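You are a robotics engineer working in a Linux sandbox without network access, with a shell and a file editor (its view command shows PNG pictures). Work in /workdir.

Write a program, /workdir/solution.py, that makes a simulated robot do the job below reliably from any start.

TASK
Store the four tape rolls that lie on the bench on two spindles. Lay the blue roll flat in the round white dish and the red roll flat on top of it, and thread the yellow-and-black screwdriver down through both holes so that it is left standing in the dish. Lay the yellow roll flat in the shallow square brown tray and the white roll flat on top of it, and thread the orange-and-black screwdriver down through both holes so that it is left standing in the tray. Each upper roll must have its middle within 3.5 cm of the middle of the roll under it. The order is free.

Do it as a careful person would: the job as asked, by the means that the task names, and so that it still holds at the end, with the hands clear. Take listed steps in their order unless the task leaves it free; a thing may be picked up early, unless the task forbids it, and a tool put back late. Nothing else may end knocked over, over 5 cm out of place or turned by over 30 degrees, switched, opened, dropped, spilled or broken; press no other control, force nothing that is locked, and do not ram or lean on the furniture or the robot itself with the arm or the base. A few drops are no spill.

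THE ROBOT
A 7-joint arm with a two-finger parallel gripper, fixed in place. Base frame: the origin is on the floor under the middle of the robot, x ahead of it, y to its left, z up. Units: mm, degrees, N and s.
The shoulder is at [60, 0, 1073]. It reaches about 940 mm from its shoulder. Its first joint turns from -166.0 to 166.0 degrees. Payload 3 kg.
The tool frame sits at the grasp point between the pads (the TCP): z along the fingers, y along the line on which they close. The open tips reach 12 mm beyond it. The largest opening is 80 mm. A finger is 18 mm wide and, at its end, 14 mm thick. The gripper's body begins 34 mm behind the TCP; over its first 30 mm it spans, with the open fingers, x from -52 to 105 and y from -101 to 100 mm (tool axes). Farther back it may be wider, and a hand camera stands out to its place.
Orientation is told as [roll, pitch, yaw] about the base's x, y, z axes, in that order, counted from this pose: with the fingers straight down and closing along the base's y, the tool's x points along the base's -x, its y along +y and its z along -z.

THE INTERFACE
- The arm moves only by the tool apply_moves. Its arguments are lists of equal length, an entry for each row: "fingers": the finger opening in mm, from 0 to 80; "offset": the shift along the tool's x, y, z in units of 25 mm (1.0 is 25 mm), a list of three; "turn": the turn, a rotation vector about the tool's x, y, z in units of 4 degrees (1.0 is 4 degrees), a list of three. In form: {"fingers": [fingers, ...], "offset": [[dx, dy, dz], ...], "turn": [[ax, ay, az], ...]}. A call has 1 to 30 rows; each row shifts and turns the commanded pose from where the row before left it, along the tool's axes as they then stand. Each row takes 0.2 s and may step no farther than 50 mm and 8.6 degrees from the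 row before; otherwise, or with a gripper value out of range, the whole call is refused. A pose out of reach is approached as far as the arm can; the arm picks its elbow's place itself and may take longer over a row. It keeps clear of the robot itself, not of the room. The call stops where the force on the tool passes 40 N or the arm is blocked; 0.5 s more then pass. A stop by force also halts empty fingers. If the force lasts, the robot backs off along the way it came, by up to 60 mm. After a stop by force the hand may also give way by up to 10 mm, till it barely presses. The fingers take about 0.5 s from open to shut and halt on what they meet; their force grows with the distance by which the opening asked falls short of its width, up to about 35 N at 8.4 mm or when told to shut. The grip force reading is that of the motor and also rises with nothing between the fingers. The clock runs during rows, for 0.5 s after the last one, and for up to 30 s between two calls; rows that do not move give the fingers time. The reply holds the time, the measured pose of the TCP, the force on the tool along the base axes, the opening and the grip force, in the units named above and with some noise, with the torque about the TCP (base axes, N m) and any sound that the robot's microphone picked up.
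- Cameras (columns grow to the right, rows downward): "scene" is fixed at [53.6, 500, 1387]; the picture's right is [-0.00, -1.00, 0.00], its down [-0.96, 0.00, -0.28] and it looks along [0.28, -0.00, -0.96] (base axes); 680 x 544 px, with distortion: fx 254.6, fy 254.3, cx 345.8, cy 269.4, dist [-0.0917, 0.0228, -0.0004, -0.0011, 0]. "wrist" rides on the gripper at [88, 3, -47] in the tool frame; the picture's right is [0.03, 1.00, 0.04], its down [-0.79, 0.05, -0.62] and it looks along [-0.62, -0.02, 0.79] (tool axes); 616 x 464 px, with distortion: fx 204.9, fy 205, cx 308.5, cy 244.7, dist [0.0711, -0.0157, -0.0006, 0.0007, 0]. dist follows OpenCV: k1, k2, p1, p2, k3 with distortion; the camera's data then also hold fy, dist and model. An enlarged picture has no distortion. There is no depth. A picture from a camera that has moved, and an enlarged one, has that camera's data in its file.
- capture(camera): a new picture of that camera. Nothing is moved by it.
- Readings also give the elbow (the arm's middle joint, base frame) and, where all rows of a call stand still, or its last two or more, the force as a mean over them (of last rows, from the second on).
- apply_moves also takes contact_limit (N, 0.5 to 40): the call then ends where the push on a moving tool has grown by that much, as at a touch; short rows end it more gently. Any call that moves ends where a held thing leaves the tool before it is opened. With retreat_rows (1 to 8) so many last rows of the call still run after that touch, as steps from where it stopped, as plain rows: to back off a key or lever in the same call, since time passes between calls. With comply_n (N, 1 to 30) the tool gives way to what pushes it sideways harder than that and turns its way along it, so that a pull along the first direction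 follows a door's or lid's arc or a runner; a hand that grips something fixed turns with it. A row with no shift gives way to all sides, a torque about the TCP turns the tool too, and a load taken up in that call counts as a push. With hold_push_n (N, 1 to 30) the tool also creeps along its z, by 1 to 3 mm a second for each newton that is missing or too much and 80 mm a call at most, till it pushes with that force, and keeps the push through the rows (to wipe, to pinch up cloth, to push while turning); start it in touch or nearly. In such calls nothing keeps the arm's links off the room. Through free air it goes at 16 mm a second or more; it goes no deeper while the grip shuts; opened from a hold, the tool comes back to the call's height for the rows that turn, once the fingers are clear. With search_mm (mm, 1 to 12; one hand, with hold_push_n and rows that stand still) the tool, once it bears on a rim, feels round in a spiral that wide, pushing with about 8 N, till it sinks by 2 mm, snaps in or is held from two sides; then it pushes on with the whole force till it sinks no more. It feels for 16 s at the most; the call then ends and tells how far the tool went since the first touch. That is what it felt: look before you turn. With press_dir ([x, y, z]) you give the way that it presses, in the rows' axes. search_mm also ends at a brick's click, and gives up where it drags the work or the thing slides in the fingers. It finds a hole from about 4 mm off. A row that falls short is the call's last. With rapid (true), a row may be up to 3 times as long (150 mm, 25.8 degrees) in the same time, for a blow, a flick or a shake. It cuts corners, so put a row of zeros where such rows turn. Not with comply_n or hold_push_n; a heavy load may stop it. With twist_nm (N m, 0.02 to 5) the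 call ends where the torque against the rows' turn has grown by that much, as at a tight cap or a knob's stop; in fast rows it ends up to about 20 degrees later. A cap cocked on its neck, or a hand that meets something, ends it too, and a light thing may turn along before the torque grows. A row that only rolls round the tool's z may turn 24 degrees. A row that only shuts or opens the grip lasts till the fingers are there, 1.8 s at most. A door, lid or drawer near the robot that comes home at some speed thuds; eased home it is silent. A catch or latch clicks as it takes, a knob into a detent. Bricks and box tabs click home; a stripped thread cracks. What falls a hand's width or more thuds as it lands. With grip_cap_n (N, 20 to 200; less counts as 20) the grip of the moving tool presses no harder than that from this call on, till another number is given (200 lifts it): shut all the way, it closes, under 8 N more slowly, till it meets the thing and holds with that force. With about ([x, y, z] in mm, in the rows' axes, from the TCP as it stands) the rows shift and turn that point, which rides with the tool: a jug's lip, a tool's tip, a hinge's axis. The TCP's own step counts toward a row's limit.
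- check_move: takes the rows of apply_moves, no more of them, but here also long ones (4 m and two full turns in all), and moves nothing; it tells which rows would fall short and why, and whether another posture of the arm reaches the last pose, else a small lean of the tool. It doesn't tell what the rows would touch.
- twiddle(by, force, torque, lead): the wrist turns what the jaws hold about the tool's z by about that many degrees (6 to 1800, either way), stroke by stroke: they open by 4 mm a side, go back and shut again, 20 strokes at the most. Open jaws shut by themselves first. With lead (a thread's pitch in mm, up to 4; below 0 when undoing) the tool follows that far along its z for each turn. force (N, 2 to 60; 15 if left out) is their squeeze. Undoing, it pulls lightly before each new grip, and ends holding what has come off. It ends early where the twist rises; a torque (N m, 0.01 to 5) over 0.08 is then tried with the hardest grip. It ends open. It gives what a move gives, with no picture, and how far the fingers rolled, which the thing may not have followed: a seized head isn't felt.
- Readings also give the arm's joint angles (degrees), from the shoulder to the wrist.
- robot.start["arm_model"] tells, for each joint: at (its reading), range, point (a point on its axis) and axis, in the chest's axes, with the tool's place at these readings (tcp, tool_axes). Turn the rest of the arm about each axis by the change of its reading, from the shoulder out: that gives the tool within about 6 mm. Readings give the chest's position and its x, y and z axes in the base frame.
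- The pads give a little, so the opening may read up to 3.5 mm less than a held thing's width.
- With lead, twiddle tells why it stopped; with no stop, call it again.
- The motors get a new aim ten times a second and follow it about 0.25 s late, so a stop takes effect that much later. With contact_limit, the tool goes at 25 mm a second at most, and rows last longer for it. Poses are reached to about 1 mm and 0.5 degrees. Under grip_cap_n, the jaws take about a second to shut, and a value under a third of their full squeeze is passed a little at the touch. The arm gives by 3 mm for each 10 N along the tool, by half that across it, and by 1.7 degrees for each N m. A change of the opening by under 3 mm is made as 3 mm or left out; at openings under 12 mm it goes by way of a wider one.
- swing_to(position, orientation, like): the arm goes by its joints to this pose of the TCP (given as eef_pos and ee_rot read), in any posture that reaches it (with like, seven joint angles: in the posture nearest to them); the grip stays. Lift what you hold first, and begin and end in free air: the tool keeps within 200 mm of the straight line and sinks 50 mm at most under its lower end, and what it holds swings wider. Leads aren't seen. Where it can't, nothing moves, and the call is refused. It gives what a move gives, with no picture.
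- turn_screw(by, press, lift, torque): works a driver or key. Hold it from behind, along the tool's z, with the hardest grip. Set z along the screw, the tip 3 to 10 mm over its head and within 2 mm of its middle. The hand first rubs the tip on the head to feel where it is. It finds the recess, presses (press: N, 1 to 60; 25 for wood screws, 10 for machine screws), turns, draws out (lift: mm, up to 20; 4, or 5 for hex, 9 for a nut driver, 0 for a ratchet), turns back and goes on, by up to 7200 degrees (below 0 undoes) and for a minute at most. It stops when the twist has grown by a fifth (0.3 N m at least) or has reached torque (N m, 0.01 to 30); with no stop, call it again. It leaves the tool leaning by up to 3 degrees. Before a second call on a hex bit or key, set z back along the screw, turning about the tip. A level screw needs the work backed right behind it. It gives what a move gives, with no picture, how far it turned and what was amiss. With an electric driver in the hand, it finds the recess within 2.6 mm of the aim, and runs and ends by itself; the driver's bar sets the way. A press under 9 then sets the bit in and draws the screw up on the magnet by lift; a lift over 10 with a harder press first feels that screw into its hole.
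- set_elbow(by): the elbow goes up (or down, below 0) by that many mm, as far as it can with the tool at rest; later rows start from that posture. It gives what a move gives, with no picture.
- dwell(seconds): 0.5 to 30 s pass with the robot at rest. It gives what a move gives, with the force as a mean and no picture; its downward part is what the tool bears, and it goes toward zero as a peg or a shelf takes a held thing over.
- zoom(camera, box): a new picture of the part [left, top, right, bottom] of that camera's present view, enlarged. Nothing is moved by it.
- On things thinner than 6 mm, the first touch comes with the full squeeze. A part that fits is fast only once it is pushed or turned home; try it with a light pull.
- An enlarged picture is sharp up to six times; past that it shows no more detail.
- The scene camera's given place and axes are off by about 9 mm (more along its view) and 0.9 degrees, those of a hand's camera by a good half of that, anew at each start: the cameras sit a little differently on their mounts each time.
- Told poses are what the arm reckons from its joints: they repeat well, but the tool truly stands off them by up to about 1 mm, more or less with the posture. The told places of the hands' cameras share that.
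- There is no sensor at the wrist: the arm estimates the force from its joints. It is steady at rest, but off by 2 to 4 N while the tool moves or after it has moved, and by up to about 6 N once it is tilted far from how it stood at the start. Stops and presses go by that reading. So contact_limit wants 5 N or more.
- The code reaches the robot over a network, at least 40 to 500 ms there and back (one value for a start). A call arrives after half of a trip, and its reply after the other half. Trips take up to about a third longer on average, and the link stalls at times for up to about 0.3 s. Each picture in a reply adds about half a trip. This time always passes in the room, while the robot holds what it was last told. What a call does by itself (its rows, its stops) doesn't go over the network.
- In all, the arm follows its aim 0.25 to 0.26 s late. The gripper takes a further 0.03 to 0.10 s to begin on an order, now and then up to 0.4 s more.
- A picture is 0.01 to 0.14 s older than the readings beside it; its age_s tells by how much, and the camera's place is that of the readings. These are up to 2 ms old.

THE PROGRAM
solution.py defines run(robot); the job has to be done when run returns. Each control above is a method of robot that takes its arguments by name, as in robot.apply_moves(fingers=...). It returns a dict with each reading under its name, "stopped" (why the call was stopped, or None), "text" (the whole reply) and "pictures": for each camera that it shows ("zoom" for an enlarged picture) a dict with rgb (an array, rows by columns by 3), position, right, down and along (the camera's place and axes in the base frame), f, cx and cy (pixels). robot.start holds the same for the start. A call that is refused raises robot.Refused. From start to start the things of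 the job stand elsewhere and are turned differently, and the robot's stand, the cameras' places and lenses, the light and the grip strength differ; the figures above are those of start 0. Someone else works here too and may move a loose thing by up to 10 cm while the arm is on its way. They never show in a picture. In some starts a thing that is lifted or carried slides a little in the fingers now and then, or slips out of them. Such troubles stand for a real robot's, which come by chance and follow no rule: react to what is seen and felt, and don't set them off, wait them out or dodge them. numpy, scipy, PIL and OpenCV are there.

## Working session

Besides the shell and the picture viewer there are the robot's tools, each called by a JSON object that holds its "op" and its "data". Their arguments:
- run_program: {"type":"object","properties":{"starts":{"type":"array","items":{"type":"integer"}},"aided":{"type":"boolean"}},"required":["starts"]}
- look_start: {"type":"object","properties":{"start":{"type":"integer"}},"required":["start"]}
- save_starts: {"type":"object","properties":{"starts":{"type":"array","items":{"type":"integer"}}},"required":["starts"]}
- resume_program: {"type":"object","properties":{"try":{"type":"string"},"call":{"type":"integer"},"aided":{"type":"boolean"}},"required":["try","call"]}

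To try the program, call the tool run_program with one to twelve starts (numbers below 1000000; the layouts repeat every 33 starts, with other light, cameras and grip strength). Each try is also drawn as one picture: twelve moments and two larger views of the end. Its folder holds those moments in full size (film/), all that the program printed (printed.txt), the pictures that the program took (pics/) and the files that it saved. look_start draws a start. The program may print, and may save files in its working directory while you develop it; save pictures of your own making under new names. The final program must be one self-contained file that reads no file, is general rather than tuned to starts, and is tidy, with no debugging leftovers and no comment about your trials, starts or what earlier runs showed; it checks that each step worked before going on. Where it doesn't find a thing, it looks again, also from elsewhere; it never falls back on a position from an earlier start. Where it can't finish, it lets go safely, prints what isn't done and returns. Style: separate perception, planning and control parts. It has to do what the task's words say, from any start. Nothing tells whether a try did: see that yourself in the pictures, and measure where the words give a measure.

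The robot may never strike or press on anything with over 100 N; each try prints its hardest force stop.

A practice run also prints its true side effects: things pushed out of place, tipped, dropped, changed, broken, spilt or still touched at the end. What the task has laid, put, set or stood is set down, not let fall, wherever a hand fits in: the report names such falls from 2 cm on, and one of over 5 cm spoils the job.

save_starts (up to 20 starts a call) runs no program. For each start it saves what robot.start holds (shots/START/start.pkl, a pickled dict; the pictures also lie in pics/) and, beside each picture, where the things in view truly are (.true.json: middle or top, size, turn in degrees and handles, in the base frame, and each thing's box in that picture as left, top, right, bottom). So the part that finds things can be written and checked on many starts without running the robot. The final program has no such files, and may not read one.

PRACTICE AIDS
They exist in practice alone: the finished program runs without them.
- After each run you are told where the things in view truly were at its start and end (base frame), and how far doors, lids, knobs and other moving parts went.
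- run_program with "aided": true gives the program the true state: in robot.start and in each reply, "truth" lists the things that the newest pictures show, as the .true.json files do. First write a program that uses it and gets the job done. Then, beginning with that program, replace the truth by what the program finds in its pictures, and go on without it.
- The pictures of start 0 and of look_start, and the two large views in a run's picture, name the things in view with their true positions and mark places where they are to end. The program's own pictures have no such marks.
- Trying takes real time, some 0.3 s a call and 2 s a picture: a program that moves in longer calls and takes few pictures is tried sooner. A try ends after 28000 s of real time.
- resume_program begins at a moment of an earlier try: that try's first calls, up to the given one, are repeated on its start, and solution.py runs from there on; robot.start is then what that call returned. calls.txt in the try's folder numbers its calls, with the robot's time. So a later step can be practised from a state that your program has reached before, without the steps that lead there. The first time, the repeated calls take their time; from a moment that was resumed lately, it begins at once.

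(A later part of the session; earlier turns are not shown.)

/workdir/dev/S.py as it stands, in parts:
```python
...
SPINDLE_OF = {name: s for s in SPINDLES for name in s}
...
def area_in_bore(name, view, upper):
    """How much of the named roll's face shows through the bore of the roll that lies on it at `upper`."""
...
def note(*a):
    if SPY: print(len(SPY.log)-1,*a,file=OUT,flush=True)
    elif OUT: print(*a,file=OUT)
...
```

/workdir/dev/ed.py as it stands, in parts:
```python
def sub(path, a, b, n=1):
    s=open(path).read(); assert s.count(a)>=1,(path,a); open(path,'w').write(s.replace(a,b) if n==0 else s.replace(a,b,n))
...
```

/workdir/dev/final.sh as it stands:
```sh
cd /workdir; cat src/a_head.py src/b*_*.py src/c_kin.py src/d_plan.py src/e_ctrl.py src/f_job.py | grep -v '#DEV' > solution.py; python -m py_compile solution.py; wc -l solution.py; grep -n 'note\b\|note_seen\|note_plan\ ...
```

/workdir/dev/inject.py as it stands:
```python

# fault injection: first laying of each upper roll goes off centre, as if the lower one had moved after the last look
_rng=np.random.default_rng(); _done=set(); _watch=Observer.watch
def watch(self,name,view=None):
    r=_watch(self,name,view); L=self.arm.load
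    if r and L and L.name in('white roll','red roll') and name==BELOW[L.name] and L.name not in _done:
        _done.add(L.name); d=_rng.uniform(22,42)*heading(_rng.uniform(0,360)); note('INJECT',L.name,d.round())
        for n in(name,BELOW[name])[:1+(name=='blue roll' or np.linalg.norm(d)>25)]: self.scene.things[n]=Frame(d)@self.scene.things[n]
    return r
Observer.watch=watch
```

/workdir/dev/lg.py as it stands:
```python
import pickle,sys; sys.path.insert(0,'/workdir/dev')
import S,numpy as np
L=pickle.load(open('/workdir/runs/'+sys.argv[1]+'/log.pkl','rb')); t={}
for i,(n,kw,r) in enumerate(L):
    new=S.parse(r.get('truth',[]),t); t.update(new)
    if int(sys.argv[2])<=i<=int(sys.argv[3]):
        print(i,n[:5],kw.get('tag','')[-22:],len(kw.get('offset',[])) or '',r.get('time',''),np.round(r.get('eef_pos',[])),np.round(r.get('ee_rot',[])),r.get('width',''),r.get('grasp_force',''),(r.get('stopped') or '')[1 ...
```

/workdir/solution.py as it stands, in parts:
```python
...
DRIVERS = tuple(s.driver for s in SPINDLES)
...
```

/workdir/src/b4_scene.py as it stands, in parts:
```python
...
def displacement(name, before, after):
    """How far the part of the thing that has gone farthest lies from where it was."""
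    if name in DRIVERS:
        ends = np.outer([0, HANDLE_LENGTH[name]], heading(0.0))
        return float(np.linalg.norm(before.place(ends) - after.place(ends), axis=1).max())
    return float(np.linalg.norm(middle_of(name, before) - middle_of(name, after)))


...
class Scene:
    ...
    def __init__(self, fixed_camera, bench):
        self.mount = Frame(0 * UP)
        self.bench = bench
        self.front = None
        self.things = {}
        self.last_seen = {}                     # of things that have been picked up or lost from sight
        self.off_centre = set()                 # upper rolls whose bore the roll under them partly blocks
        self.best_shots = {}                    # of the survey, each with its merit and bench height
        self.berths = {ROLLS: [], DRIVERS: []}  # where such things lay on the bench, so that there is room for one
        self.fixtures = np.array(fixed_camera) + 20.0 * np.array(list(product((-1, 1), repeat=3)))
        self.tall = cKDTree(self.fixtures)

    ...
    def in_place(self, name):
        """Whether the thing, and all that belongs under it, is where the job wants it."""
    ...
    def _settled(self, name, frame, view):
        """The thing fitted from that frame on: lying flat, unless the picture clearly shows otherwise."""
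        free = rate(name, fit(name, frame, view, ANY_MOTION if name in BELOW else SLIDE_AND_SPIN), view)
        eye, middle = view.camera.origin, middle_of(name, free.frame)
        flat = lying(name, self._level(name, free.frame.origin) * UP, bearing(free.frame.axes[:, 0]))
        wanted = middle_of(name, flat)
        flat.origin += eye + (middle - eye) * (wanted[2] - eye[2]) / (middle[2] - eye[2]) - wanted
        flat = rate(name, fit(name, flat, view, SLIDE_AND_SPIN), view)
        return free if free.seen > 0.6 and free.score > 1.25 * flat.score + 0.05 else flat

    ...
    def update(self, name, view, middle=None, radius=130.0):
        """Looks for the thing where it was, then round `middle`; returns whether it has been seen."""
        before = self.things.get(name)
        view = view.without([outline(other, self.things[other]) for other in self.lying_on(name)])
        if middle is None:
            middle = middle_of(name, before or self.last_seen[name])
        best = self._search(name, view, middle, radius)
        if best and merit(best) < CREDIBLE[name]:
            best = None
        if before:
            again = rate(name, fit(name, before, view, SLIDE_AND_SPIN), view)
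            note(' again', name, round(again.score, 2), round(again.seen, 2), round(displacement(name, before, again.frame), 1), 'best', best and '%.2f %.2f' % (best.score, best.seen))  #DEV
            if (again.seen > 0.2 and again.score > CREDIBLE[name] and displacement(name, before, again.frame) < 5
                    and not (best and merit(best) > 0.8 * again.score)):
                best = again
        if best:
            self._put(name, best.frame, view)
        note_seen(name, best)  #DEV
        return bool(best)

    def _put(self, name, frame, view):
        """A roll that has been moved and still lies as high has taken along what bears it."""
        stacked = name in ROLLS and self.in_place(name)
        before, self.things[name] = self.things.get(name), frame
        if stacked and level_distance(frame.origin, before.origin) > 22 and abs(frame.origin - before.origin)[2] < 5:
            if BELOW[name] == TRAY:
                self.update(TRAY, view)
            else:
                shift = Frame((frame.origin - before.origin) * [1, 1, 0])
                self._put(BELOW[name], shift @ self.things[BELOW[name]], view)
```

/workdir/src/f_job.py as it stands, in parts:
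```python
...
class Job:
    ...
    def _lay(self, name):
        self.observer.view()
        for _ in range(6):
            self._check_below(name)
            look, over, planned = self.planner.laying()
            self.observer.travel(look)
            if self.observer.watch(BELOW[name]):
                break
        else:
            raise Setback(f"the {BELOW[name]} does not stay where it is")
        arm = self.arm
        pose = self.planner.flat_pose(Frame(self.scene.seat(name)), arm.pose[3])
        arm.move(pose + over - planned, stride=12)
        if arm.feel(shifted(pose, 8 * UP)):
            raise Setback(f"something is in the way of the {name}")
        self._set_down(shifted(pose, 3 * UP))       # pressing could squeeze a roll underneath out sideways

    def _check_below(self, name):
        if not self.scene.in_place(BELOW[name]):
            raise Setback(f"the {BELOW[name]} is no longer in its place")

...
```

{"op": "run_program", "data": {"starts": [82,70,33,49,45,36], "aided": true}}

```text
start 82: the program ran to its end; ended at 413 s after 200 calls; force stops 1, the hardest at 40 N; side effects: none; picture: runs/037_start82/film.png
truly, at the start (base frame, mm): parcel tape roll middle [583.0, 299.0, 841.0], turned -122.0 degrees; trinket dish middle [541.0, 474.0, 829.0], turned 48.0 degrees; parcel tape roll middle [756.0, 187.0, 841.0], turned -117.0 degrees; flat screwdriver middle [165.0, 692.0, 832.0], turned -126.0 degrees; trinket dish top [541.0, 474.0, 825.0], turned 48.0 degrees; parcel tape roll middle [214.0, 571.0, 841.0], turned -36.0 degrees; brown tray top [384.0, 538.0, 820.0], turned -128.0 degrees; parcel tape roll middle [693.0, 375.0, 841.0], turned -168.0 degrees; cross screwdriver middle [16.0,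 746.0, 832.0], turned -174.0 degrees; tray middle [384.0, 538.0, 832.0], turned -128.0 degrees; order carton front flap middle [718.0, 510.0, 979.0], turned to 117.6 degrees (shut 0.0, open 170.0)
truly, at the end (base frame, mm): parcel tape roll middle [540.0, 474.0, 865.0], turned -151.0 degrees; trinket dish middle [541.0, 474.0, 829.0], turned 48.0 degrees; parcel tape roll middle [519.0, 487.0, 913.0], turned -127.0 degrees; flat screwdriver middle [537.0, 493.0, 931.0], turned -159.0 degrees; trinket dish top [541.0, 474.0, 825.0], turned 48.0 degrees; parcel tape roll middle [384.0, 539.0, 845.0], turned -52.0 degrees; brown tray top [384.0, 539.0, 820.0], turned -128.0 degrees; parcel tape roll middle [384.0, 538.0, 893.0], turned 178.0 degrees; cross screwdriver middle [410.0, 525.0, 921.0], turned 150.0 degrees; tray middle [384.0, 539.0, 832.0], turned -128.0 degrees; order carton front flap middle [718.0, 510.0, 979.0], turned to 117.6 degrees (shut 0.0, open 170.0); order carton left flap middle [609.0, 668.0, 966.0], turned to 139.0 degrees (shut 0.0, open 170.0)
truly, parts that move: order carton front flap turns from 0 (shut) to 170 (open) degrees: 117.6 at the start, 117.6 to 117.6 on the way, 117.6 at the end; order carton left flap turns from 0 (shut) to 170 (open) degrees: 139 at the start, 139 to 139 on the way, 139 at the end; order carton right flap turns from 0 (shut) to 170 (open) degrees: 156.8 at the start, 156.8 to 156.8 on the way, 156.8 at the end; barcode scanner power switch turns from -10 (shut) to 10 (open) degrees: -10 at the start, -10 to -10 on the way, -10 at the end; postal scale tare button slides from 0 (shut) to 3 (open) mm: -0 at the start, -0 to -0 on the way, -0 at the end; postal scale power switch turns from -10 (shut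) to 10 (open) degrees: -10 at the start, -10 to -10 on the way, -10 at the end; order carton back flap turns from 0 (shut) to 170 (open) degrees: 163 at the start, 163 to 163 on the way, 163 at the end
Setback: the white roll has caught on something.
Setback: the white roll has slipped out of the fingers.
Setback: the orange screwdriver has slipped out of the fingers.
Both spindles are complete.

start 70: the program ran to its end; ended at 325 s after 182 calls; force stops 0; side effects: tape x20 tipped; tape x20 was dropped, not set down; tape x20 doesn't lie flat; picture: runs/037_start70/film.png
truly, at the start (base frame, mm): parcel tape roll middle [655.0, 231.0, 848.0], turned -118.0 degrees; trinket dish middle [647.0, 408.0, 836.0], turned -131.0 degrees; parcel tape roll middle [851.0, 90.0, 848.0], turned 19.0 degrees; flat screwdriver middle [278.0, 711.0, 839.0], turned -130.0 degrees; trinket dish top [647.0, 408.0, 832.0], turned -131.0 degrees; parcel tape roll middle [345.0, 574.0, 848.0], turned -39.0 degrees; brown tray top [502.0, 515.0, 827.0], turned -135.0 degrees; parcel tape roll middle [796.0, 286.0, 848.0], turned 30.0 degrees; cross screwdriver middle [205.0, 868.0, 839.0], turned 173.0 degrees; tray middle [502.0, 515.0, 839.0], turned -135.0 degrees
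truly, at the end (base frame, mm): parcel tape roll middle [644.0, 409.0, 872.0], turned 88.0 degrees; trinket dish middle [647.0, 408.0, 836.0], turned -131.0 degrees; parcel tape roll middle [715.0, 599.0, 867.0], turned -83.0 degrees; flat screwdriver middle [278.0, 711.0, 839.0], turned -130.0 degrees; parcel tape roll middle [502.0, 516.0, 852.0], turned -46.0 degrees; parcel tape roll middle [481.0, 501.0, 900.0], turned 29.0 degrees; cross screwdriver middle [512.0, 494.0, 927.0], turned 170.0 degrees; tray middle [502.0, 515.0, 839.0], turned -135.0 degrees
truly, parts that move: order carton front flap turns from 0 (shut) to 170 (open) degrees: 162.5 at the start, 162.5 to 162.6 on the way, 162.6 at the end; order carton right flap turns from 0 (shut) to 170 (open) degrees: 124.4 at the start, 124.4 to 124.4 on the way, 124.4 at the end; order carton left flap turns from 0 (shut) to 170 (open) degrees: 132.6 at the start, 132.6 to 132.7 on the way, 132.7 at the end; postal scale tare button slides from 0 (shut) to 3 (open) mm: -0 at the start, -0 to -0 on the way, -0 at the end; barcode scanner power switch turns from -10 (shut) to 10 (open) degrees: -10 at the start, -10 to -10 on the way, -10 at the end; postal scale power switch turns from -10 (shut) to 10 (open) degrees: -10 at the start, -10 to -10 on the way, -10 at the end; label printer print button slides from 0 (shut) to 3 (open) mm: -0 at the start, -0 to -0 on the way, -0 at the end
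Setback: there is no clear way to grip the red roll.
Setback: there is no clear way to grip the red roll.
Setback: there is no clear way to grip the red roll.
Setback: there is no clear way to grip the red roll.
Setback: there is no clear way to grip the red roll.
Setback: there is no clear way to grip the red roll.
Setback: there is no clear way to grip the red roll.
Setback: there is no clear way to grip the red roll.
Setback: there is no clear way to grip the red roll.
Setback: there is no clear way to grip the orange screwdriver.
Not in place: red roll, yellow screwdriver.

start 33: the program ran to its end; ended at 376 s after 179 calls; force stops 0; side effects: none; picture: runs/037_start33/film.png
truly, at the start (base frame, mm): parcel tape roll middle [658.0, 205.0, 844.0], turned -139.0 degrees; trinket dish middle [648.0, 344.0, 832.0], turned -151.0 degrees; parcel tape roll middle [842.0, 62.0, 844.0], turned 28.0 degrees; flat screwdriver middle [297.0, 650.0, 836.0], turned -139.0 degrees; trinket dish top [648.0, 344.0, 828.0], turned -151.0 degrees; parcel tape roll middle [309.0, 526.0, 844.0], turned 120.0 degrees; brown tray top [524.0, 477.0, 823.0], turned -48.0 degrees; parcel tape roll middle [813.0, 248.0, 844.0], turned 150.0 degrees; cross screwdriver middle [162.0, 750.0, 835.0], turned -176.0 degrees; tray middle [524.0, 477.0, 835.0], turned -48.0 degrees
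truly, at the end (base frame, mm): parcel tape roll middle [646.0, 344.0, 868.0], turned -84.0 degrees; trinket dish middle [648.0, 344.0, 832.0], turned -151.0 degrees; parcel tape roll middle [638.0, 319.0, 916.0], turned 66.0 degrees; flat screwdriver middle [657.0, 319.0, 935.0], turned -179.0 degrees; parcel tape roll middle [525.0, 478.0, 848.0], turned -5.0 degrees; parcel tape roll middle [525.0, 476.0, 896.0], turned 102.0 degrees; cross screwdriver middle [552.0, 458.0, 923.0], turned 149.0 degrees; tray middle [524.0, 477.0, 835.0], turned -48.0 degrees
truly, parts that move: order carton front flap turns from 0 (shut) to 170 (open) degrees: 167 at the start, 167 to 167 on the way, 167 at the end; order carton left flap turns from 0 (shut) to 170 (open) degrees: 138.3 at the start, 138.3 to 138.3 on the way, 138.3 at the end; order carton right flap turns from 0 (shut) to 170 (open) degrees: 124.4 at the start, 124.4 to 124.4 on the way, 124.4 at the end; barcode scanner power switch turns from -10 (shut) to 10 (open) degrees: -10 at the start, -10 to -10 on the way, -10 at the end; postal scale tare button slides from 0 (shut) to 3 (open) mm: -0 at the start, -0 to -0 on the way, -0 at the end; postal scale power switch turns from -10 (shut) to 10 (open) degrees: -10 at the start, -10 to -10 on the way, -10 at the end
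Both spindles are complete.

start 49: the program ran to its end; ended at 667 s after 315 calls; force stops 0; side effects: tape x20 tipped; tape x20 on the floor; tape x20 doesn't lie flat; picture: runs/037_start49/film.png
truly, at the start (base frame, mm): parcel tape roll middle [583.0, 299.0, 843.0], turned -122.0 degrees; trinket dish middle [541.0, 474.0, 831.0], turned 48.0 degrees; parcel tape roll middle [756.0, 187.0, 843.0], turned -117.0 degrees; flat screwdriver middle [165.0, 692.0, 835.0], turned -126.0 degrees; trinket dish top [541.0, 474.0, 827.0], turned 48.0 degrees; parcel tape roll middle [214.0, 571.0, 843.0], turned -36.0 degrees; brown tray top [384.0, 538.0, 823.0], turned -128.0 degrees; parcel tape roll middle [693.0, 375.0, 843.0], turned -168.0 degrees; cross screwdriver middle [16.0, 746.0, 835.0], turned -174.0 degrees; tray middle [384.0, 538.0, 834.0], turned -128.0 degrees; order carton front flap middle [710.0, 492.0, 960.0], turned to 159.7 degrees (shut 0.0, open 170.0)
truly, at the end (base frame, mm): parcel tape roll middle [543.0, 472.0, 867.0], turned -173.0 degrees; trinket dish middle [541.0, 474.0, 831.0], turned 49.0 degrees; flat screwdriver middle [165.0, 692.0, 835.0], turned -126.0 degrees; trinket dish top [541.0, 474.0, 827.0], turned 49.0 degrees; parcel tape roll middle [382.0, 540.0, 847.0], turned -55.0 degrees; brown tray top [384.0, 539.0, 823.0], turned -128.0 degrees; parcel tape roll middle [362.0, 544.0, 895.0], turned -172.0 degrees; cross screwdriver middle [389.0, 528.0, 924.0], turned 153.0 degrees; order carton front flap middle [710.0, 492.0, 960.0], turned to 159.7 degrees (shut 0.0, open 170.0); tray middle [384.0, 539.0, 834.0], turned -128.0 degrees; order carton left flap middle [621.0,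 664.0, 978.0], turned to 117.6 degrees (shut 0.0, open 170.0)
truly, parts that move: order carton front flap turns from 0 (shut) to 170 (open) degrees: 159.7 at the start, 159.7 to 159.7 on the way, 159.7 at the end; order carton left flap turns from 0 (shut) to 170 (open) degrees: 117.6 at the start, 117.6 to 117.6 on the way, 117.6 at the end; order carton right flap turns from 0 (shut) to 170 (open) degrees: 134.4 at the start, 134.4 to 134.4 on the way, 134.4 at the end; postal scale tare button slides from 0 (shut) to 3 (open) mm: -0 at the start, -0 to -0 on the way, -0 at the end; postal scale power switch turns from -10 (shut) to 10 (open) degrees: -10 at the start, -10 to -10 on the way, -10 at the end; barcode scanner power switch turns from -10 (shut) to 10 (open) degrees: -10 at the start, -10 to -10 on the way, -10 at the end; order carton back flap turns from 0 (shut) to 170 (open) degrees: 112.6 at the start, 112.6 to 112.6 on the way, 112.6 at the end
Setback: the red roll has slipped out of the fingers.
Setback: the red roll is nowhere to be seen.
Setback: the red roll is nowhere to be seen.
Setback: the red roll is nowhere to be seen.
Setback: the red roll is nowhere to be seen.
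Setback: the red roll is nowhere to be seen.
Setback: the red roll is nowhere to be seen.
Setback: the red roll is nowhere to be seen.
Setback: the red roll is nowhere to be seen.
Setback: the red roll is nowhere to be seen.
Not in place: red roll, yellow screwdriver.

start 45: the program ran to its end; ended at 507 s after 229 calls; force stops 0; side effects: tape x20 tipped; picture: runs/037_start45/film.png
truly, at the start (base frame, mm): parcel tape roll middle [615.0, 208.0, 849.0], turned -155.0 degrees; trinket dish middle [644.0, 392.0, 837.0], turned -144.0 degrees; parcel tape roll middle [811.0, 39.0, 849.0], turned 82.0 degrees; flat screwdriver middle [293.0, 722.0, 841.0], turned -142.0 degrees; trinket dish top [644.0, 392.0, 833.0], turned -144.0 degrees; parcel tape roll middle [359.0, 601.0, 849.0], turned 159.0 degrees; brown tray top [506.0, 498.0, 829.0], turned 11.0 degrees; parcel tape roll middle [758.0, 289.0, 849.0], turned -125.0 degrees; cross screwdriver middle [213.0, 814.0, 841.0], turned 39.0 degrees; tray middle [506.0, 498.0, 840.0], turned 11.0 degrees; bike lamp box middle [545.0, 680.0, 848.0], turned -37.0 degrees; postal scale tare button middle [467.0, 792.0, 855.0], slid to -0.0 (shut 0.0, open 3.0); earphones box middle [671.0, 584.0, 843.0], turned -61.0 degrees
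truly, at the end (base frame, mm): parcel tape roll middle [644.0, 392.0, 873.0], turned 132.0 degrees; trinket dish middle [644.0, 392.0, 837.0], turned -144.0 degrees; parcel tape roll middle [646.0, 391.0, 921.0], turned -12.0 degrees; flat screwdriver middle [664.0, 394.0, 939.0], turned -170.0 degrees; parcel tape roll middle [505.0, 499.0, 853.0], turned -174.0 degrees; brown tray top [506.0, 498.0, 829.0], turned 11.0 degrees; parcel tape roll middle [482.0, 493.0, 901.0], turned -124.0 degrees; cross screwdriver middle [474.0, 522.0, 928.0], turned -68.0 degrees; tray middle [506.0, 498.0, 840.0], turned 11.0 degrees
truly, parts that move: postal scale tare button slides from 0 (shut) to 3 (open) mm: -0 at the start, -0 to -0 on the way, -0 at the end; order carton left flap turns from 0 (shut) to 170 (open) degrees: 123.8 at the start, 123.8 to 123.8 on the way, 123.8 at the end; order carton front flap turns from 0 (shut) to 170 (open) degrees: 134.4 at the start, 134.4 to 134.4 on the way, 134.4 at the end; barcode scanner power switch turns from -10 (shut) to 10 (open) degrees: -10 at the start, -10 to -10 on the way, -10 at the end; postal scale power switch turns from -10 (shut) to 10 (open) degrees: -10 at the start, -10 to -10 on the way, -10 at the end
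Setback: the blue roll is no longer in its place.
Both spindles are complete.

start 36: the program ran to its end; ended at 441 s after 234 calls; force stops 0; side effects: none; picture: runs/037_start36/film.png
truly, at the start (base frame, mm): parcel tape roll middle [504.0, 228.0, 852.0], turned 149.0 degrees; trinket dish middle [588.0, 409.0, 840.0], turned -60.0 degrees; parcel tape roll middle [701.0, 79.0, 852.0], turned 93.0 degrees; flat screwdriver middle [204.0, 633.0, 844.0], turned -151.0 degrees; trinket dish top [588.0, 409.0, 836.0], turned -60.0 degrees; parcel tape roll middle [249.0, 499.0, 852.0], turned 123.0 degrees; brown tray top [424.0, 468.0, 831.0], turned -125.0 degrees; parcel tape roll middle [795.0, 311.0, 852.0], turned -38.0 degrees; cross screwdriver middle [126.0, 742.0, 843.0], turned 115.0 degrees; tray middle [424.0, 468.0, 843.0], turned -125.0 degrees
truly, at the end (base frame, mm): parcel tape roll middle [588.0, 411.0, 876.0], turned -138.0 degrees; trinket dish middle [588.0, 410.0, 840.0], turned -60.0 degrees; parcel tape roll middle [608.0, 427.0, 924.0], turned 16.0 degrees; flat screwdriver middle [622.0, 423.0, 942.0], turned 177.0 degrees; parcel tape roll middle [423.0, 469.0, 856.0], turned 120.0 degrees; parcel tape roll middle [424.0, 470.0, 904.0], turned -123.0 degrees; cross screwdriver middle [447.0, 449.0, 933.0], turned 140.0 degrees; tray middle [424.0, 468.0, 843.0], turned -125.0 degrees; order carton front flap middle [828.0, 428.0, 991.0], turned to 116.8 degrees (shut 0.0, open 170.0)
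truly, parts that move: postal scale tare button slides from 0 (shut) to 3 (open) mm: -0 at the start, -0 to -0 on the way, -0 at the end; order carton left flap turns from 0 (shut) to 170 (open) degrees: 143.8 at the start, 143.8 to 143.8 on the way, 143.8 at the end; order carton front flap turns from 0 (shut) to 170 (open) degrees: 116.8 at the start, 116.8 to 116.8 on the way, 116.8 at the end; barcode scanner power switch turns from -10 (shut) to 10 (open) degrees: -10 at the start, -10 to -10 on the way, -10 at the end; postal scale power switch turns from -10 (shut) to 10 (open) degrees: -10 at the start, -10 to -10 on the way, -10 at the end; order carton back flap turns from 0 (shut) to 170 (open) degrees: 137.7 at the start, 137.7 to 137.7 on the way, 137.7 at the end; order carton right flap turns from 0 (shut) to 170 (open) degrees: 123 at the start, 123 to 123 on the way, 123 at the end
Setback: the orange screwdriver has missed the floor under the holes.
Setback: the yellow roll is no longer in its place.
Both spindles are complete.
```

```bash
cd /workdir && cp /tmp/solution_028.py solution.py; for s in 82 70 33 49 45 36; do echo == $s; grep -E 'INJECT|STEP|SLIP|SETBACK|40 N|passed' runs/037_start$s/dev.txt | cut -c1-70 | head -19 | tr '\n' '|'; echo; done; dev/py dev/t_under.py 037
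```

```text
== 82
43 STEP blue roll 1|62 STEP yellow roll 1|78 STEP white roll 1|85 stopped _pick_up_roll/_pick_up/feel/_call stopped in row 7: the for|86 SETBACK the white roll has caught on something [692. 331. 878.  -0.|87 SLIP the white roll has slipped out of the fingers|87 STEP white roll 2|99 INJECT white roll [-15. -30.   0.]|106 STEP white roll 3|125 STEP red roll 1|135 INJECT red roll [-21.  14.   0.]|141 STEP yellow screwdriver 1|164 STEP orange screwdriver 1|172 SLIP the orange screwdriver has slipped out of the fingers|172 STEP orange screwdriver 2|
== 70
43 STEP blue roll 1|59 STEP yellow roll 1|78 STEP white roll 1|88 INJECT white roll [-23. -16.   0.]|94 STEP red roll 1|104 INJECT red roll [16. 30.  0.]|112 STEP red roll 2|112 SETBACK there is no clear way to grip the red roll [ 611.  428. 10|113 STEP red roll 3|113 SETBACK there is no clear way to grip the red roll [ 604.  423. 11|114 STEP red roll 4|114 SETBACK there is no clear way to grip the red roll [ 596.  416. 11|114 STEP red roll 5|114 SETBACK there is no clear way to grip the red roll [ 596.  416. 11|114 STEP red roll 6|114 SETBACK there is no clear way to grip the red roll [ 596.  416. 11|114 STEP red roll 7|114 SETBACK there is no clear way to grip the red roll [ 596.  416. 11|114 STEP red roll 8|
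== 33
43 STEP blue roll 1|62 STEP yellow roll 1|78 STEP white roll 1|88 INJECT white roll [-21. -24.   0.]|95 STEP white roll 2|114 STEP red roll 1|124 INJECT red roll [ -7. -25.   0.]|130 STEP yellow screwdriver 1|152 STEP orange screwdriver 1|
== 49
43 STEP blue roll 1|65 STEP yellow roll 1|81 STEP white roll 1|91 INJECT white roll [-23.   4.   0.]|97 STEP red roll 1|107 SLIP the red roll has slipped out of the fingers|107 STEP red roll 2|119 INJECT red roll [-36.  16.   0.]|143 SETBACK the red roll is nowhere to be seen [ 493. -261. 1212.  -31|143 STEP red roll 3|161 SETBACK the red roll is nowhere to be seen [ 492. -261. 1210.  -31|161 STEP red roll 4|179 SETBACK the red roll is nowhere to be seen [ 491. -263. 1213.  -31|179 STEP red roll 5|195 SETBACK the red roll is nowhere to be seen [-198.  434. 1232.  120|195 STEP red roll 6|213 SETBACK the red roll is nowhere to be seen [ 493. -262. 1210.  -31|213 STEP red roll 7|231 SETBACK the red roll is nowhere to be seen [ 493. -261. 1212.  -31|
== 45
43 STEP blue roll 1|62 STEP yellow roll 1|78 STEP white roll 1|100 INJECT white roll [-23.  -7.   0.]|106 STEP red roll 1|116 INJECT red roll [  9. -35.   0.]|124 STEP red roll 2|136 SETBACK the blue roll is no longer in its place [ 592.  419. 1088.|137 STEP blue roll 2|164 STEP red roll 3|180 STEP yellow screwdriver 1|202 STEP orange screwdriver 1|
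== 36
43 STEP blue roll 1|62 STEP yellow roll 1|78 STEP white roll 1|88 INJECT white roll [  9. -27.   0.]|94 STEP red roll 1|104 INJECT red roll [17. 17.  0.]|110 STEP yellow screwdriver 1|131 STEP orange screwdriver 1|146 SETBACK the orange screwdriver has missed the floor under the hole|147 STEP white roll 2|165 SETBACK the yellow roll is no longer in its place [389. 441. 962. |166 STEP yellow roll 2|192 STEP white roll 3|208 STEP orange screwdriver 2|
blue roll _set_down 1 [0. 0. 0. 0. 0. 0.] [1900. 1900. 1900. 1900. 1900. 1900.]
blue roll _thread 1 [0. 0. 0. 0. 0. 0.] [1628. 1628. 1628. 1628. 1628. 1628.]
blue roll _inspect 6 [0. 0. 0. 0. 0. 0.] [   0.    0.  736. 1750. 1763. 1768.]
yellow roll _set_down 4 [0. 0. 0. 0. 0. 0.] [ 380.  886. 2402. 3016. 3100. 3136.]
yellow roll _thread 4 [ 0.  0.  4. 16. 19. 20.] [1496. 1521. 1592. 2279. 2481. 2568.]
yellow roll _inspect 11 [0. 0. 0. 4. 4. 4.] [ 668.  668. 2024. 2092. 2103. 2108.]
blue roll _set_down area 224 of 2000 offset 26
blue roll _thread area 220 of 1576 offset 27
blue roll _inspect area 16 of 1760 offset 26
blue roll _inspect area 8 of 1864 offset 26
blue roll _inspect area 0 of 1164 offset 26
blue roll _inspect area 0 of 1164 offset 26
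blue roll _inspect area 0 of 1156 offset 26
blue roll _inspect area 0 of 1552 offset 26
yellow roll _set_down area 316 of 2004 offset 29
blue roll _set_down area 504 of 2128 offset 25
blue roll _thread area 228 of 1480 offset 26
yellow roll _thread area 352 of 2476 offset 29
blue roll _inspect area 172 of 1788 offset 23
yellow roll _inspect area 28 of 1004 offset 29
blue roll _thread area 136 of 712 offset 26
yellow roll _thread area 360 of 2428 offset 29
blue roll _inspect area 0 of 272 offset 26
blue roll _inspect area 0 of 320 offset 26
blue roll _inspect area 276 of 1420 offset 26
yellow roll _set_down area 0 of 1396 offset 24
yellow roll _thread area 504 of 2004 offset 24
yellow roll _inspect area 0 of 348 offset 24
yellow roll _inspect area 0 of 348 offset 24
yellow roll _thread area 424 of 2488 offset 24
yellow roll _inspect area 0 of 1944 offset 25
yellow roll _inspect area 0 of 1952 offset 24
yellow roll _inspect area 0 of 1824 offset 24
yellow roll _inspect area 80 of 2032 offset 24
yellow roll _set_down area 0 of 1664 offset 22
yellow roll _thread area 0 of 1524 offset 19
yellow roll _inspect area 0 of 2104 offset 20
yellow roll _inspect area 0 of 1860 offset 21
yellow roll _inspect area 0 of 0 offset 20
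yellow roll _inspect area 0 of 0 offset 20
yellow roll _set_down area 0 of 1900 offset 26
yellow roll _set_down area 276 of 1376 offset 25
yellow roll _thread area 268 of 1604 offset 25
yellow roll _inspect area 48 of 2000 offset 25
yellow roll _inspect area 32 of 2004 offset 25
yellow roll _inspect area 80 of 1892 offset 25
yellow roll _inspect area 0 of 172 offset 25
yellow roll _inspect area 0 of 172 offset 25
blue roll _set_down area 172 of 1840 offset 23
blue roll _thread area 0 of 1620 offset 24
blue roll _inspect area 200 of 1664 offset 25
blue roll _inspect area 248 of 1752 offset 24
blue roll _inspect area 0 of 956 offset 24
blue roll _inspect area 0 of 828 offset 24
blue roll _inspect area 204 of 1508 offset 24
```

View /workdir/view/s.png

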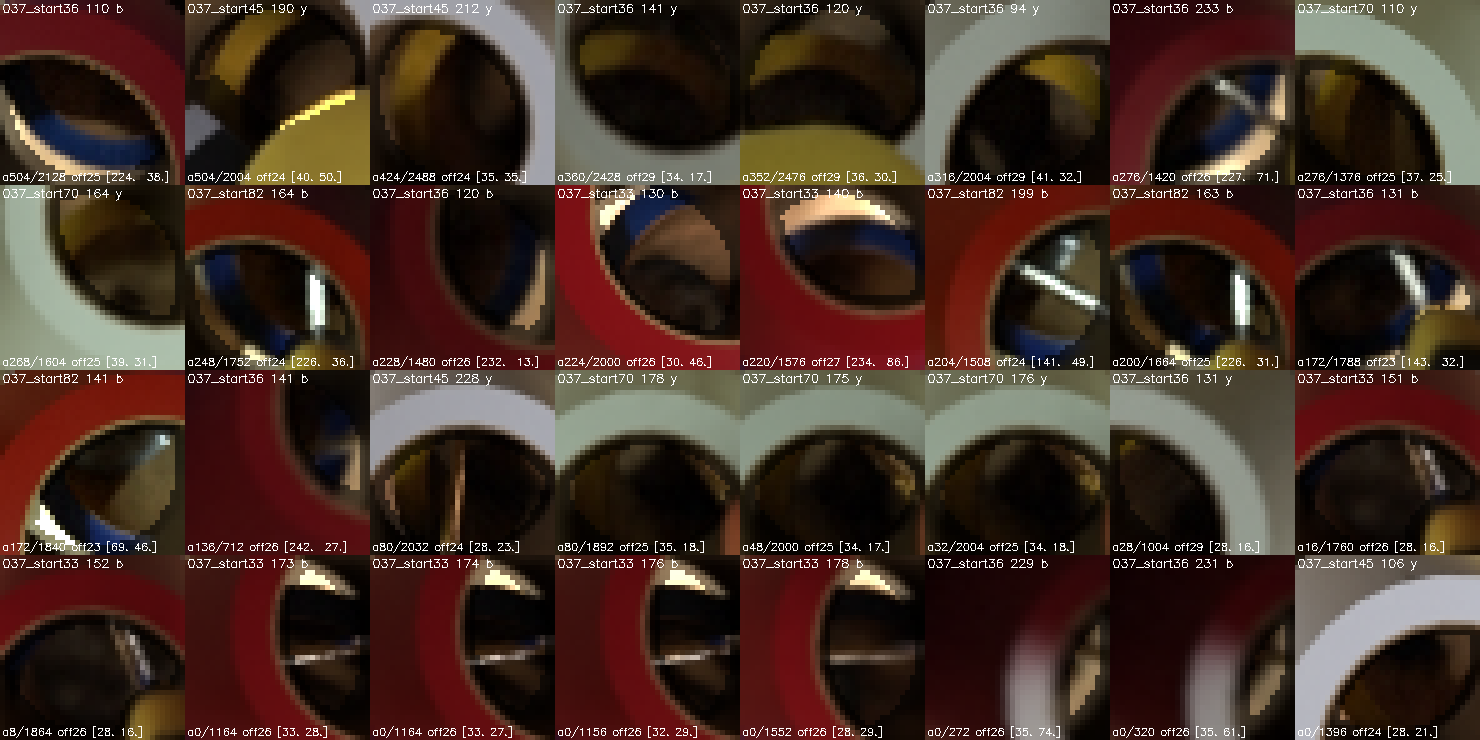

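```bash
cd /workdir && dev/py dev/t_under.py 023 024 025 026 027 029; grep -E '^(7[89]|8[0-9]|9[0-2]) ' runs/037_start82/dev.txt | cut -c1-220; dev/py dev/lg.py 037_start82 82 88 white | cut -c1-250
```

```text
blue roll _set_down 43 [0. 0. 0. 0. 0. 0.] [1128. 1677. 1940. 2817. 3060. 3172.]
blue roll _thread 54 [0. 0. 0. 0. 0. 0.] [  12. 1402. 1574. 3111. 3214. 3236.]
blue roll _inspect 214 [0. 0. 0. 0. 0. 0.] [   0.  541. 1270. 1846. 2107. 2476.]
yellow roll _set_down 54 [0. 0. 0. 0. 0. 4.] [   0.  675. 1912. 3035. 3183. 3200.]
yellow roll _thread 78 [ 0.  0.  0.  0.  7. 56.] [  12.  743. 1576. 2539. 2957. 3512.]
yellow roll _inspect 184 [  0.   0.   0.   0.   2. 100.] [ 304.  632. 1896. 2096. 2162. 2328.]
78  again yellow roll 0.88 1.0 2.5 best 0.97 1.00
78  seen yellow roll 0.97 1.00 [384. 539. 821.] err [ 0.5 -0.2  0.1] tilt 0.0/0
78 STEP white roll 1
78  plan grip the white roll cost 75 ok 161/230 [693. 331. 852.   0.   0.   0.] cpu 31
78  plan travel cost 50 ok 81/81 [318. 460. 938.   0.  -0.   1.] cpu 32
80  again white roll 0.97 1.0 0.4 best 0.97 1.00
80  seen white roll 0.97 1.00 [693. 375. 818.] err [-0.4 -0.4  0.6] tilt 0.0/0
82  again white roll 0.96 0.8 0.2 best 0.96 0.80
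82  seen white roll 0.96 0.80 [692. 375. 818.] err [-0.6 -0.4  0.6] tilt 0.0/0
85 stopped _pick_up_roll/_pick_up/feel/_call stopped in row 7: the force on the tool passed its limit at 40 N (the readings are from af
86 SETBACK the white roll has caught on something [692. 331. 878.  -0.  -0.  -1.]
87 SLIP the white roll has slipped out of the fingers
87 STEP white roll 2
87  plan get a view cost 10 ok 36/36 [ 630.  365. 1079.    6.    0.  -15.] cpu 32
87  plan travel cost 31 ok 79/81 [683. 327. 928.  -0.  -0.  -1.] cpu 33
89  seen white roll 0.97 1.00 [688. 374. 818.] err [ 0.2 -0.   0.6] tilt 0.0/0
89  plan grip the white roll cost 74 ok 162/230 [699. 332. 852.  15.   0.   0.] cpu 34
89  plan travel cost 35 ok 77/81 [ 631.  365. 1080.    6.    0.  -15.] cpu 34
91  again white roll 0.97 1.0 0.6 best 0.97 1.00
91  seen white roll 0.97 1.00 [689. 374. 818.] err [ 0.6 -0.4  0.6] tilt 0.0/0
82 captu ck_up/_seize/_approach   [] []    (693, 375, 841, -168, 0) 
83 apply k_up/_seize/feel/_call 11 154.0 [692. 331. 851.] [-0. -0. -0.] 38.4 0.0  (693, 375, 841, -168, 0) 
84 apply k_up/_seize/grip/_call 3 155.6 [692. 331. 852.] [ 0. -0. -0.] 16.6 38.9  (693, 374, 841, -168, 0) 
85 apply ll/_pick_up/feel/_call 18 157.7 [692. 331. 878.] [ 0. -0. -0.] 13.1 0.0 row 7: the force on the tool passe (688, 374, 841, -165, 0) 
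86 dwell ll/_pick_up/feel/_call  159.0 [692. 331. 878.] [ 0. -0. -0.] 13.1 0.1  (688, 374, 841, -165, 0) 
87 apply _back_off/feel/_call 11 162.0 [683. 327. 928.] [ 0. -0. -0.] 0.0 30.5  (688, 374, 841, -165, 0) 
88 apply find/_call 7 164.5 [ 631.  365. 1080.] [  0. -15.   6.] 0.0 30.2  (688, 374, 841, -165, 0) 
```

```bash
cd /workdir && cat > /tmp/e.py <<'EOF'
from ed import *
sub('src/b4_scene.py', '''        self.best_shots = {} ''', '''        self.suspected = set()                  # those that have looked so; looks count against each only once
        self.best_shots = {} ''')
sub('src/b4_scene.py', '''            self._put(name, best.frame, view)
        note_seen''', '''            self._put(name, best.frame, view)
            self._check_centring(name, view)
        note_seen''')
sub('src/b4_scene.py', '''    def _put(self, name, frame, view):
''', '''    def _check_centring(self, name, view):
        _, lower, upper, driver = SPINDLE_OF[name]
        if (name == upper and name not in self.suspected and self.in_place(name) and not self.in_place(driver)
                and area_in_bore(lower, view, self.things[name]) > 150):
            self.off_centre.add(name)
            self.suspected.add(name)
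            note('OFFCENTRE', name)  #DEV

    def _put(self, name, frame, view):
''')
sub('src/f_job.py', '''        arm = self.arm
        over, standing, leant, *away''', '''        self._check_below(name)
        arm = self.arm
        over, standing, leant, *away''')
EOF
dev/py /tmp/e.py; grep -A60 'STEP orange screwdriver 1' runs/037_start70/dev.txt | grep -v 'plan travel' | cut -c1-200 | head -48
```

```text
114 STEP orange screwdriver 1
114  plan grip the orange screwdriver cost inf ok 0/30 [270. 861. 842. 174.   0.   2.] cpu 41
114  plan reach the orange screwdriver cost 264 ok 113/520 [192. 867. 843.  -6.  24.  -2.] cpu 41
116  again orange screwdriver 0.18 0.85 2.8 best None
116  seen orange screwdriver NONE
116  plan get a view cost 16 ok 6/36 [ 166.  780. 1073.   54.    0.  -15.] cpu 41
118  seen orange screwdriver 0.42 1.00 [308. 858. 841.] err [1.3 1.6 1.1] tip [ 1.1 -0.2  1.1]
118  plan reach the orange screwdriver cost 268 ok 110/520 [193. 868. 843.  -6.  24.  -2.] cpu 42
120  again orange screwdriver 0.2 0.87 3.7 best 0.44 0.86
120  seen orange screwdriver 0.44 0.86 [302. 855. 846.] err [-3.8 -0.3  4.3] tip [-3.   2.2 -3.6]
121  again orange screwdriver 0.44 0.86 0.2 best 0.44 0.86
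121  seen orange screwdriver 0.44 0.86 [303. 855. 846.] err [-3.2 -0.1  4.1] tip [-2.3  2.7 -4.4]
121  plan reach the orange screwdriver cost 259 ok 118/520 [260. 858. 849.  -8.  24.  -5.] cpu 43
123  again orange screwdriver 0.37 0.91 1.9 best 0.32 0.93
123  seen orange screwdriver 0.32 0.93 [308. 858. 841.] err [1.6 1.5 1.1] tip [ 1.3 -1.   1.1]
124  again orange screwdriver 0.36 0.93 1.2 best 0.37 0.93
124  seen orange screwdriver 0.37 0.93 [308. 857. 841.] err [1.4 1.6 1.1] tip [1.4 1.5 1.1]
124  plan reach the orange screwdriver cost 271 ok 108/520 [193. 869. 843.  -7.  24.  -2.] cpu 44
126  again orange screwdriver 0.2 0.87 4.3 best 0.43 0.86
126  seen orange screwdriver 0.43 0.86 [303. 855. 845.] err [-3.  -0.   3.6] tip [-2.1  2.5 -4.7]
127  again orange screwdriver 0.42 0.87 0.3 best 0.43 0.87
127  seen orange screwdriver 0.43 0.87 [303. 855. 845.] err [-2.8  0.2  3.6] tip [-1.9  2.8 -4.5]
127  plan reach the orange screwdriver cost 275 ok 117/520 [261. 858. 849.  -8.  24.  -5.] cpu 45
129  again orange screwdriver 0.36 0.92 1.9 best 0.39 0.91
129  seen orange screwdriver 0.39 0.91 [306. 858. 841.] err [-0.8  1.7  1.1] tip [-1.1 -1.1  1.1]
131  again orange screwdriver 0.23 0.86 0.8 best 0.45 0.86
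131  seen orange screwdriver 0.45 0.86 [304. 856. 845.] err [-2.5  0.5  3.3] tip [-2.2  0.4 -2.1]
132 stopped _pick_up_driver/_fetch/_seize/feel/_call stopped in row 13: the force on the tool changed by as much as was asked; the commanded po
133  plan shift the orange screwdriver cost 720 ok 9/117 [255. 845. 859. -22.  24.  -5.] cpu 46
135 stopped _pick_up_driver/_fetch/_set_down/feel/_call stopped in row 6: the force on the tool changed by as much as was asked; the commanded pos
136 down [-0.4  0.3  3.1  0.1  0.   0. ]
139  again orange screwdriver 0.34 0.91 5.0 best 0.31 0.91
139  seen orange screwdriver 0.31 0.91 [301. 832. 841.] err [1.6 1.1 1.1] tip [ 1.  -0.2  1.1]
140  again orange screwdriver 0.32 0.91 0.3 best 0.32 0.91
140  seen orange screwdriver 0.32 0.91 [301. 832. 841.] err [1.5 1.  1.1] tip [1.3 0.6 1.1]
140  plan grip the orange screwdriver cost inf ok 0/30 [267. 847. 842. 156.   0.   2.] cpu 47
140 SETBACK there is no clear way to grip the orange screwdriver [237. 817. 926. -22.  24.  -5.]
141 STEP orange screwdriver 2
141  plan grip the orange screwdriver cost inf ok 0/30 [267. 847. 842. 156.   0.   2.] cpu 47
141  plan reach the orange screwdriver cost 237 ok 127/520 [279. 838. 847. 156. -21.   2.] cpu 48
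144  again orange screwdriver 0.51 1.0 1.6 best 0.51 1.00
144  seen orange screwdriver 0.51 1.00 [299. 832. 841.] err [0.  1.7 1.1] tip [-0.3  1.   1.1]
146  again orange screwdriver 0.5 1.0 1.0 best 0.50 1.00
146  seen orange screwdriver 0.50 1.00 [300. 832. 841.] err [0.7 1.1 1.1] tip [0.7 1.1 1.1]
147 stopped _pick_up_driver/_fetch/_seize/feel/_call stopped in row 9: the force on the tool changed by as much as was asked; the commanded pos
148  plan shift the orange screwdriver cost 491 ok 14/117 [230. 773. 856.  81. -21.   2.] cpu 49
151 down [-0.2 -0.1  2.   0.  -0.  -0.2]
154  again orange screwdriver 0.47 1.0 1.3 best 0.49 1.00
```

```bash
cd /workdir && cat > /tmp/e.py <<'EOF'
from ed import *
sub('src/b4_scene.py', '''        return free if free.seen > 0.6''', '''        if name in DRIVERS and displacement(name, free.frame, flat.frame) < 9:
            return flat._replace(score=max(flat.score, free.score * (free.seen > 0.6)))
        return free if free.seen > 0.6''')
EOF
dev/py /tmp/e.py; sh dev/build.sh; sed 's/uniform(22,42)/uniform(18,25)/' dev/inject.py >> solution.py
```

```text
(no output)
```

{"op": "run_program", "data": {"starts": [70,49,36], "aided": true}}

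```text
start 70: the program ran to its end; ended at 371 s after 197 calls; force stops 0; side effects: none; picture: runs/038_start70/film.png
truly, at the start (base frame, mm): parcel tape roll middle [655.0, 231.0, 848.0], turned -118.0 degrees; trinket dish middle [647.0, 408.0, 836.0], turned -131.0 degrees; parcel tape roll middle [851.0, 90.0, 848.0], turned 19.0 degrees; flat screwdriver middle [278.0, 711.0, 839.0], turned -130.0 degrees; trinket dish top [647.0, 408.0, 832.0], turned -131.0 degrees; parcel tape roll middle [345.0, 574.0, 848.0], turned -39.0 degrees; brown tray top [502.0, 515.0, 827.0], turned -135.0 degrees; parcel tape roll middle [796.0, 286.0, 848.0], turned 30.0 degrees; cross screwdriver middle [205.0, 868.0, 839.0], turned 173.0 degrees; tray middle [502.0, 515.0, 839.0], turned -135.0 degrees
truly, at the end (base frame, mm): parcel tape roll middle [644.0, 409.0, 872.0], turned -83.0 degrees; trinket dish middle [647.0, 408.0, 836.0], turned -131.0 degrees; parcel tape roll middle [632.0, 422.0, 920.0], turned 48.0 degrees; flat screwdriver middle [652.0, 424.0, 938.0], turned -173.0 degrees; parcel tape roll middle [502.0, 516.0, 852.0], turned -136.0 degrees; parcel tape roll middle [503.0, 516.0, 900.0], turned 31.0 degrees; cross screwdriver middle [525.0, 496.0, 929.0], turned 140.0 degrees; tray middle [502.0, 515.0, 839.0], turned -135.0 degrees
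truly, parts that move: order carton front flap turns from 0 (shut) to 170 (open) degrees: 162.5 at the start, 162.5 to 162.5 on the way, 162.5 at the end; order carton right flap turns from 0 (shut) to 170 (open) degrees: 124.4 at the start, 124.4 to 124.4 on the way, 124.4 at the end; order carton left flap turns from 0 (shut) to 170 (open) degrees: 132.6 at the start, 132.6 to 132.6 on the way, 132.6 at the end; postal scale tare button slides from 0 (shut) to 3 (open) mm: -0 at the start, -0 to -0 on the way, -0 at the end; barcode scanner power switch turns from -10 (shut) to 10 (open) degrees: -10 at the start, -10 to -10 on the way, -10 at the end; postal scale power switch turns from -10 (shut) to 10 (open) degrees: -10 at the start, -10 to -10 on the way, -10 at the end; label printer print button slides from 0 (shut) to 3 (open) mm: -0 at the start, -0 to -0 on the way, -0 at the end
Both spindles are complete.

start 49: the program ran to its end; ended at 291 s after 159 calls; force stops 0; side effects: none; picture: runs/038_start49/film.png
truly, at the start (base frame, mm): parcel tape roll middle [583.0, 299.0, 843.0], turned -122.0 degrees; trinket dish middle [541.0, 474.0, 831.0], turned 48.0 degrees; parcel tape roll middle [756.0, 187.0, 843.0], turned -117.0 degrees; flat screwdriver middle [165.0, 692.0, 835.0], turned -126.0 degrees; trinket dish top [541.0, 474.0, 827.0], turned 48.0 degrees; parcel tape roll middle [214.0, 571.0, 843.0], turned -36.0 degrees; brown tray top [384.0, 538.0, 823.0], turned -128.0 degrees; parcel tape roll middle [693.0, 375.0, 843.0], turned -168.0 degrees; cross screwdriver middle [16.0, 746.0, 835.0], turned -174.0 degrees; tray middle [384.0, 538.0, 834.0], turned -128.0 degrees; order carton front flap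 middle [710.0, 492.0, 960.0], turned to 159.7 degrees (shut 0.0, open 170.0)
truly, at the end (base frame, mm): parcel tape roll middle [541.0, 475.0, 867.0], turned 0.0 degrees; trinket dish middle [541.0, 474.0, 831.0], turned 48.0 degrees; parcel tape roll middle [559.0, 471.0, 915.0], turned -12.0 degrees; flat screwdriver middle [560.0, 450.0, 933.0], turned 109.0 degrees; parcel tape roll middle [386.0, 539.0, 847.0], turned -34.0 degrees; parcel tape roll middle [402.0, 549.0, 895.0], turned -168.0 degrees; cross screwdriver middle [429.0, 533.0, 922.0], turned 150.0 degrees; tray middle [384.0, 538.0, 834.0], turned -128.0 degrees; order carton front flap middle [710.0, 492.0, 960.0], turned to 159.7 degrees (shut 0.0, open 170.0); order carton left flap middle [621.0, 664.0, 978.0], turned to 117.6 degrees (shut 0.0, open 170.0)
truly, parts that move: order carton front flap turns from 0 (shut) to 170 (open) degrees: 159.7 at the start, 159.7 to 159.7 on the way, 159.7 at the end; order carton left flap turns from 0 (shut) to 170 (open) degrees: 117.6 at the start, 117.6 to 117.6 on the way, 117.6 at the end; order carton right flap turns from 0 (shut) to 170 (open) degrees: 134.4 at the start, 134.4 to 134.4 on the way, 134.4 at the end; postal scale tare button slides from 0 (shut) to 3 (open) mm: -0 at the start, -0 to -0 on the way, -0 at the end; postal scale power switch turns from -10 (shut) to 10 (open) degrees: -10 at the start, -10 to -10 on the way, -10 at the end; barcode scanner power switch turns from -10 (shut) to 10 (open) degrees: -10 at the start, -10 to -10 on the way, -10 at the end; order carton back flap turns from 0 (shut) to 170 (open) degrees: 112.6 at the start, 112.6 to 112.6 on the way, 112.6 at the end
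Both spindles are complete.

start 36: the program ran to its end; ended at 463 s after 249 calls; force stops 0; side effects: none; picture: runs/038_start36/film.png
truly, at the start (base frame, mm): parcel tape roll middle [504.0, 228.0, 852.0], turned 149.0 degrees; trinket dish middle [588.0, 409.0, 840.0], turned -60.0 degrees; parcel tape roll middle [701.0, 79.0, 852.0], turned 93.0 degrees; flat screwdriver middle [204.0, 633.0, 844.0], turned -151.0 degrees; trinket dish top [588.0, 409.0, 836.0], turned -60.0 degrees; parcel tape roll middle [249.0, 499.0, 852.0], turned 123.0 degrees; brown tray top [424.0, 468.0, 831.0], turned -125.0 degrees; parcel tape roll middle [795.0, 311.0, 852.0], turned -38.0 degrees; cross screwdriver middle [126.0, 742.0, 843.0], turned 115.0 degrees; tray middle [424.0, 468.0, 843.0], turned -125.0 degrees
truly, at the end (base frame, mm): parcel tape roll middle [590.0, 411.0, 876.0], turned -122.0 degrees; trinket dish middle [589.0, 410.0, 840.0], turned -60.0 degrees; parcel tape roll middle [589.0, 409.0, 924.0], turned -26.0 degrees; flat screwdriver middle [607.0, 411.0, 943.0], turned -175.0 degrees; parcel tape roll middle [424.0, 468.0, 856.0], turned 137.0 degrees; parcel tape roll middle [424.0, 467.0, 904.0], turned -37.0 degrees; cross screwdriver middle [449.0, 447.0, 931.0], turned 136.0 degrees; tray middle [424.0, 468.0, 843.0], turned -125.0 degrees; order carton front flap middle [828.0, 428.0, 991.0], turned to 116.8 degrees (shut 0.0, open 170.0)
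truly, parts that move: postal scale tare button slides from 0 (shut) to 3 (open) mm: -0 at the start, -0 to -0 on the way, -0 at the end; order carton left flap turns from 0 (shut) to 170 (open) degrees: 143.8 at the start, 143.8 to 143.8 on the way, 143.8 at the end; order carton front flap turns from 0 (shut) to 170 (open) degrees: 116.8 at the start, 116.8 to 116.8 on the way, 116.8 at the end; barcode scanner power switch turns from -10 (shut) to 10 (open) degrees: -10 at the start, -10 to -10 on the way, -10 at the end; postal scale power switch turns from -10 (shut) to 10 (open) degrees: -10 at the start, -10 to -10 on the way, -10 at the end; order carton back flap turns from 0 (shut) to 170 (open) degrees: 137.7 at the start, 137.7 to 137.7 on the way, 137.7 at the end; order carton right flap turns from 0 (shut) to 170 (open) degrees: 123 at the start, 123 to 123 on the way, 123 at the end
Setback: the red roll is no longer in its place.
Setback: the blue roll is no longer in its place.
Both spindles are complete.
```

```bash
cd /workdir && sh dev/final.sh && cp solution.py /tmp/solution_039.py && rm -rf /tmp/src_039 && cp -r src /tmp/src_039
```

```text
1865 solution.py
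```

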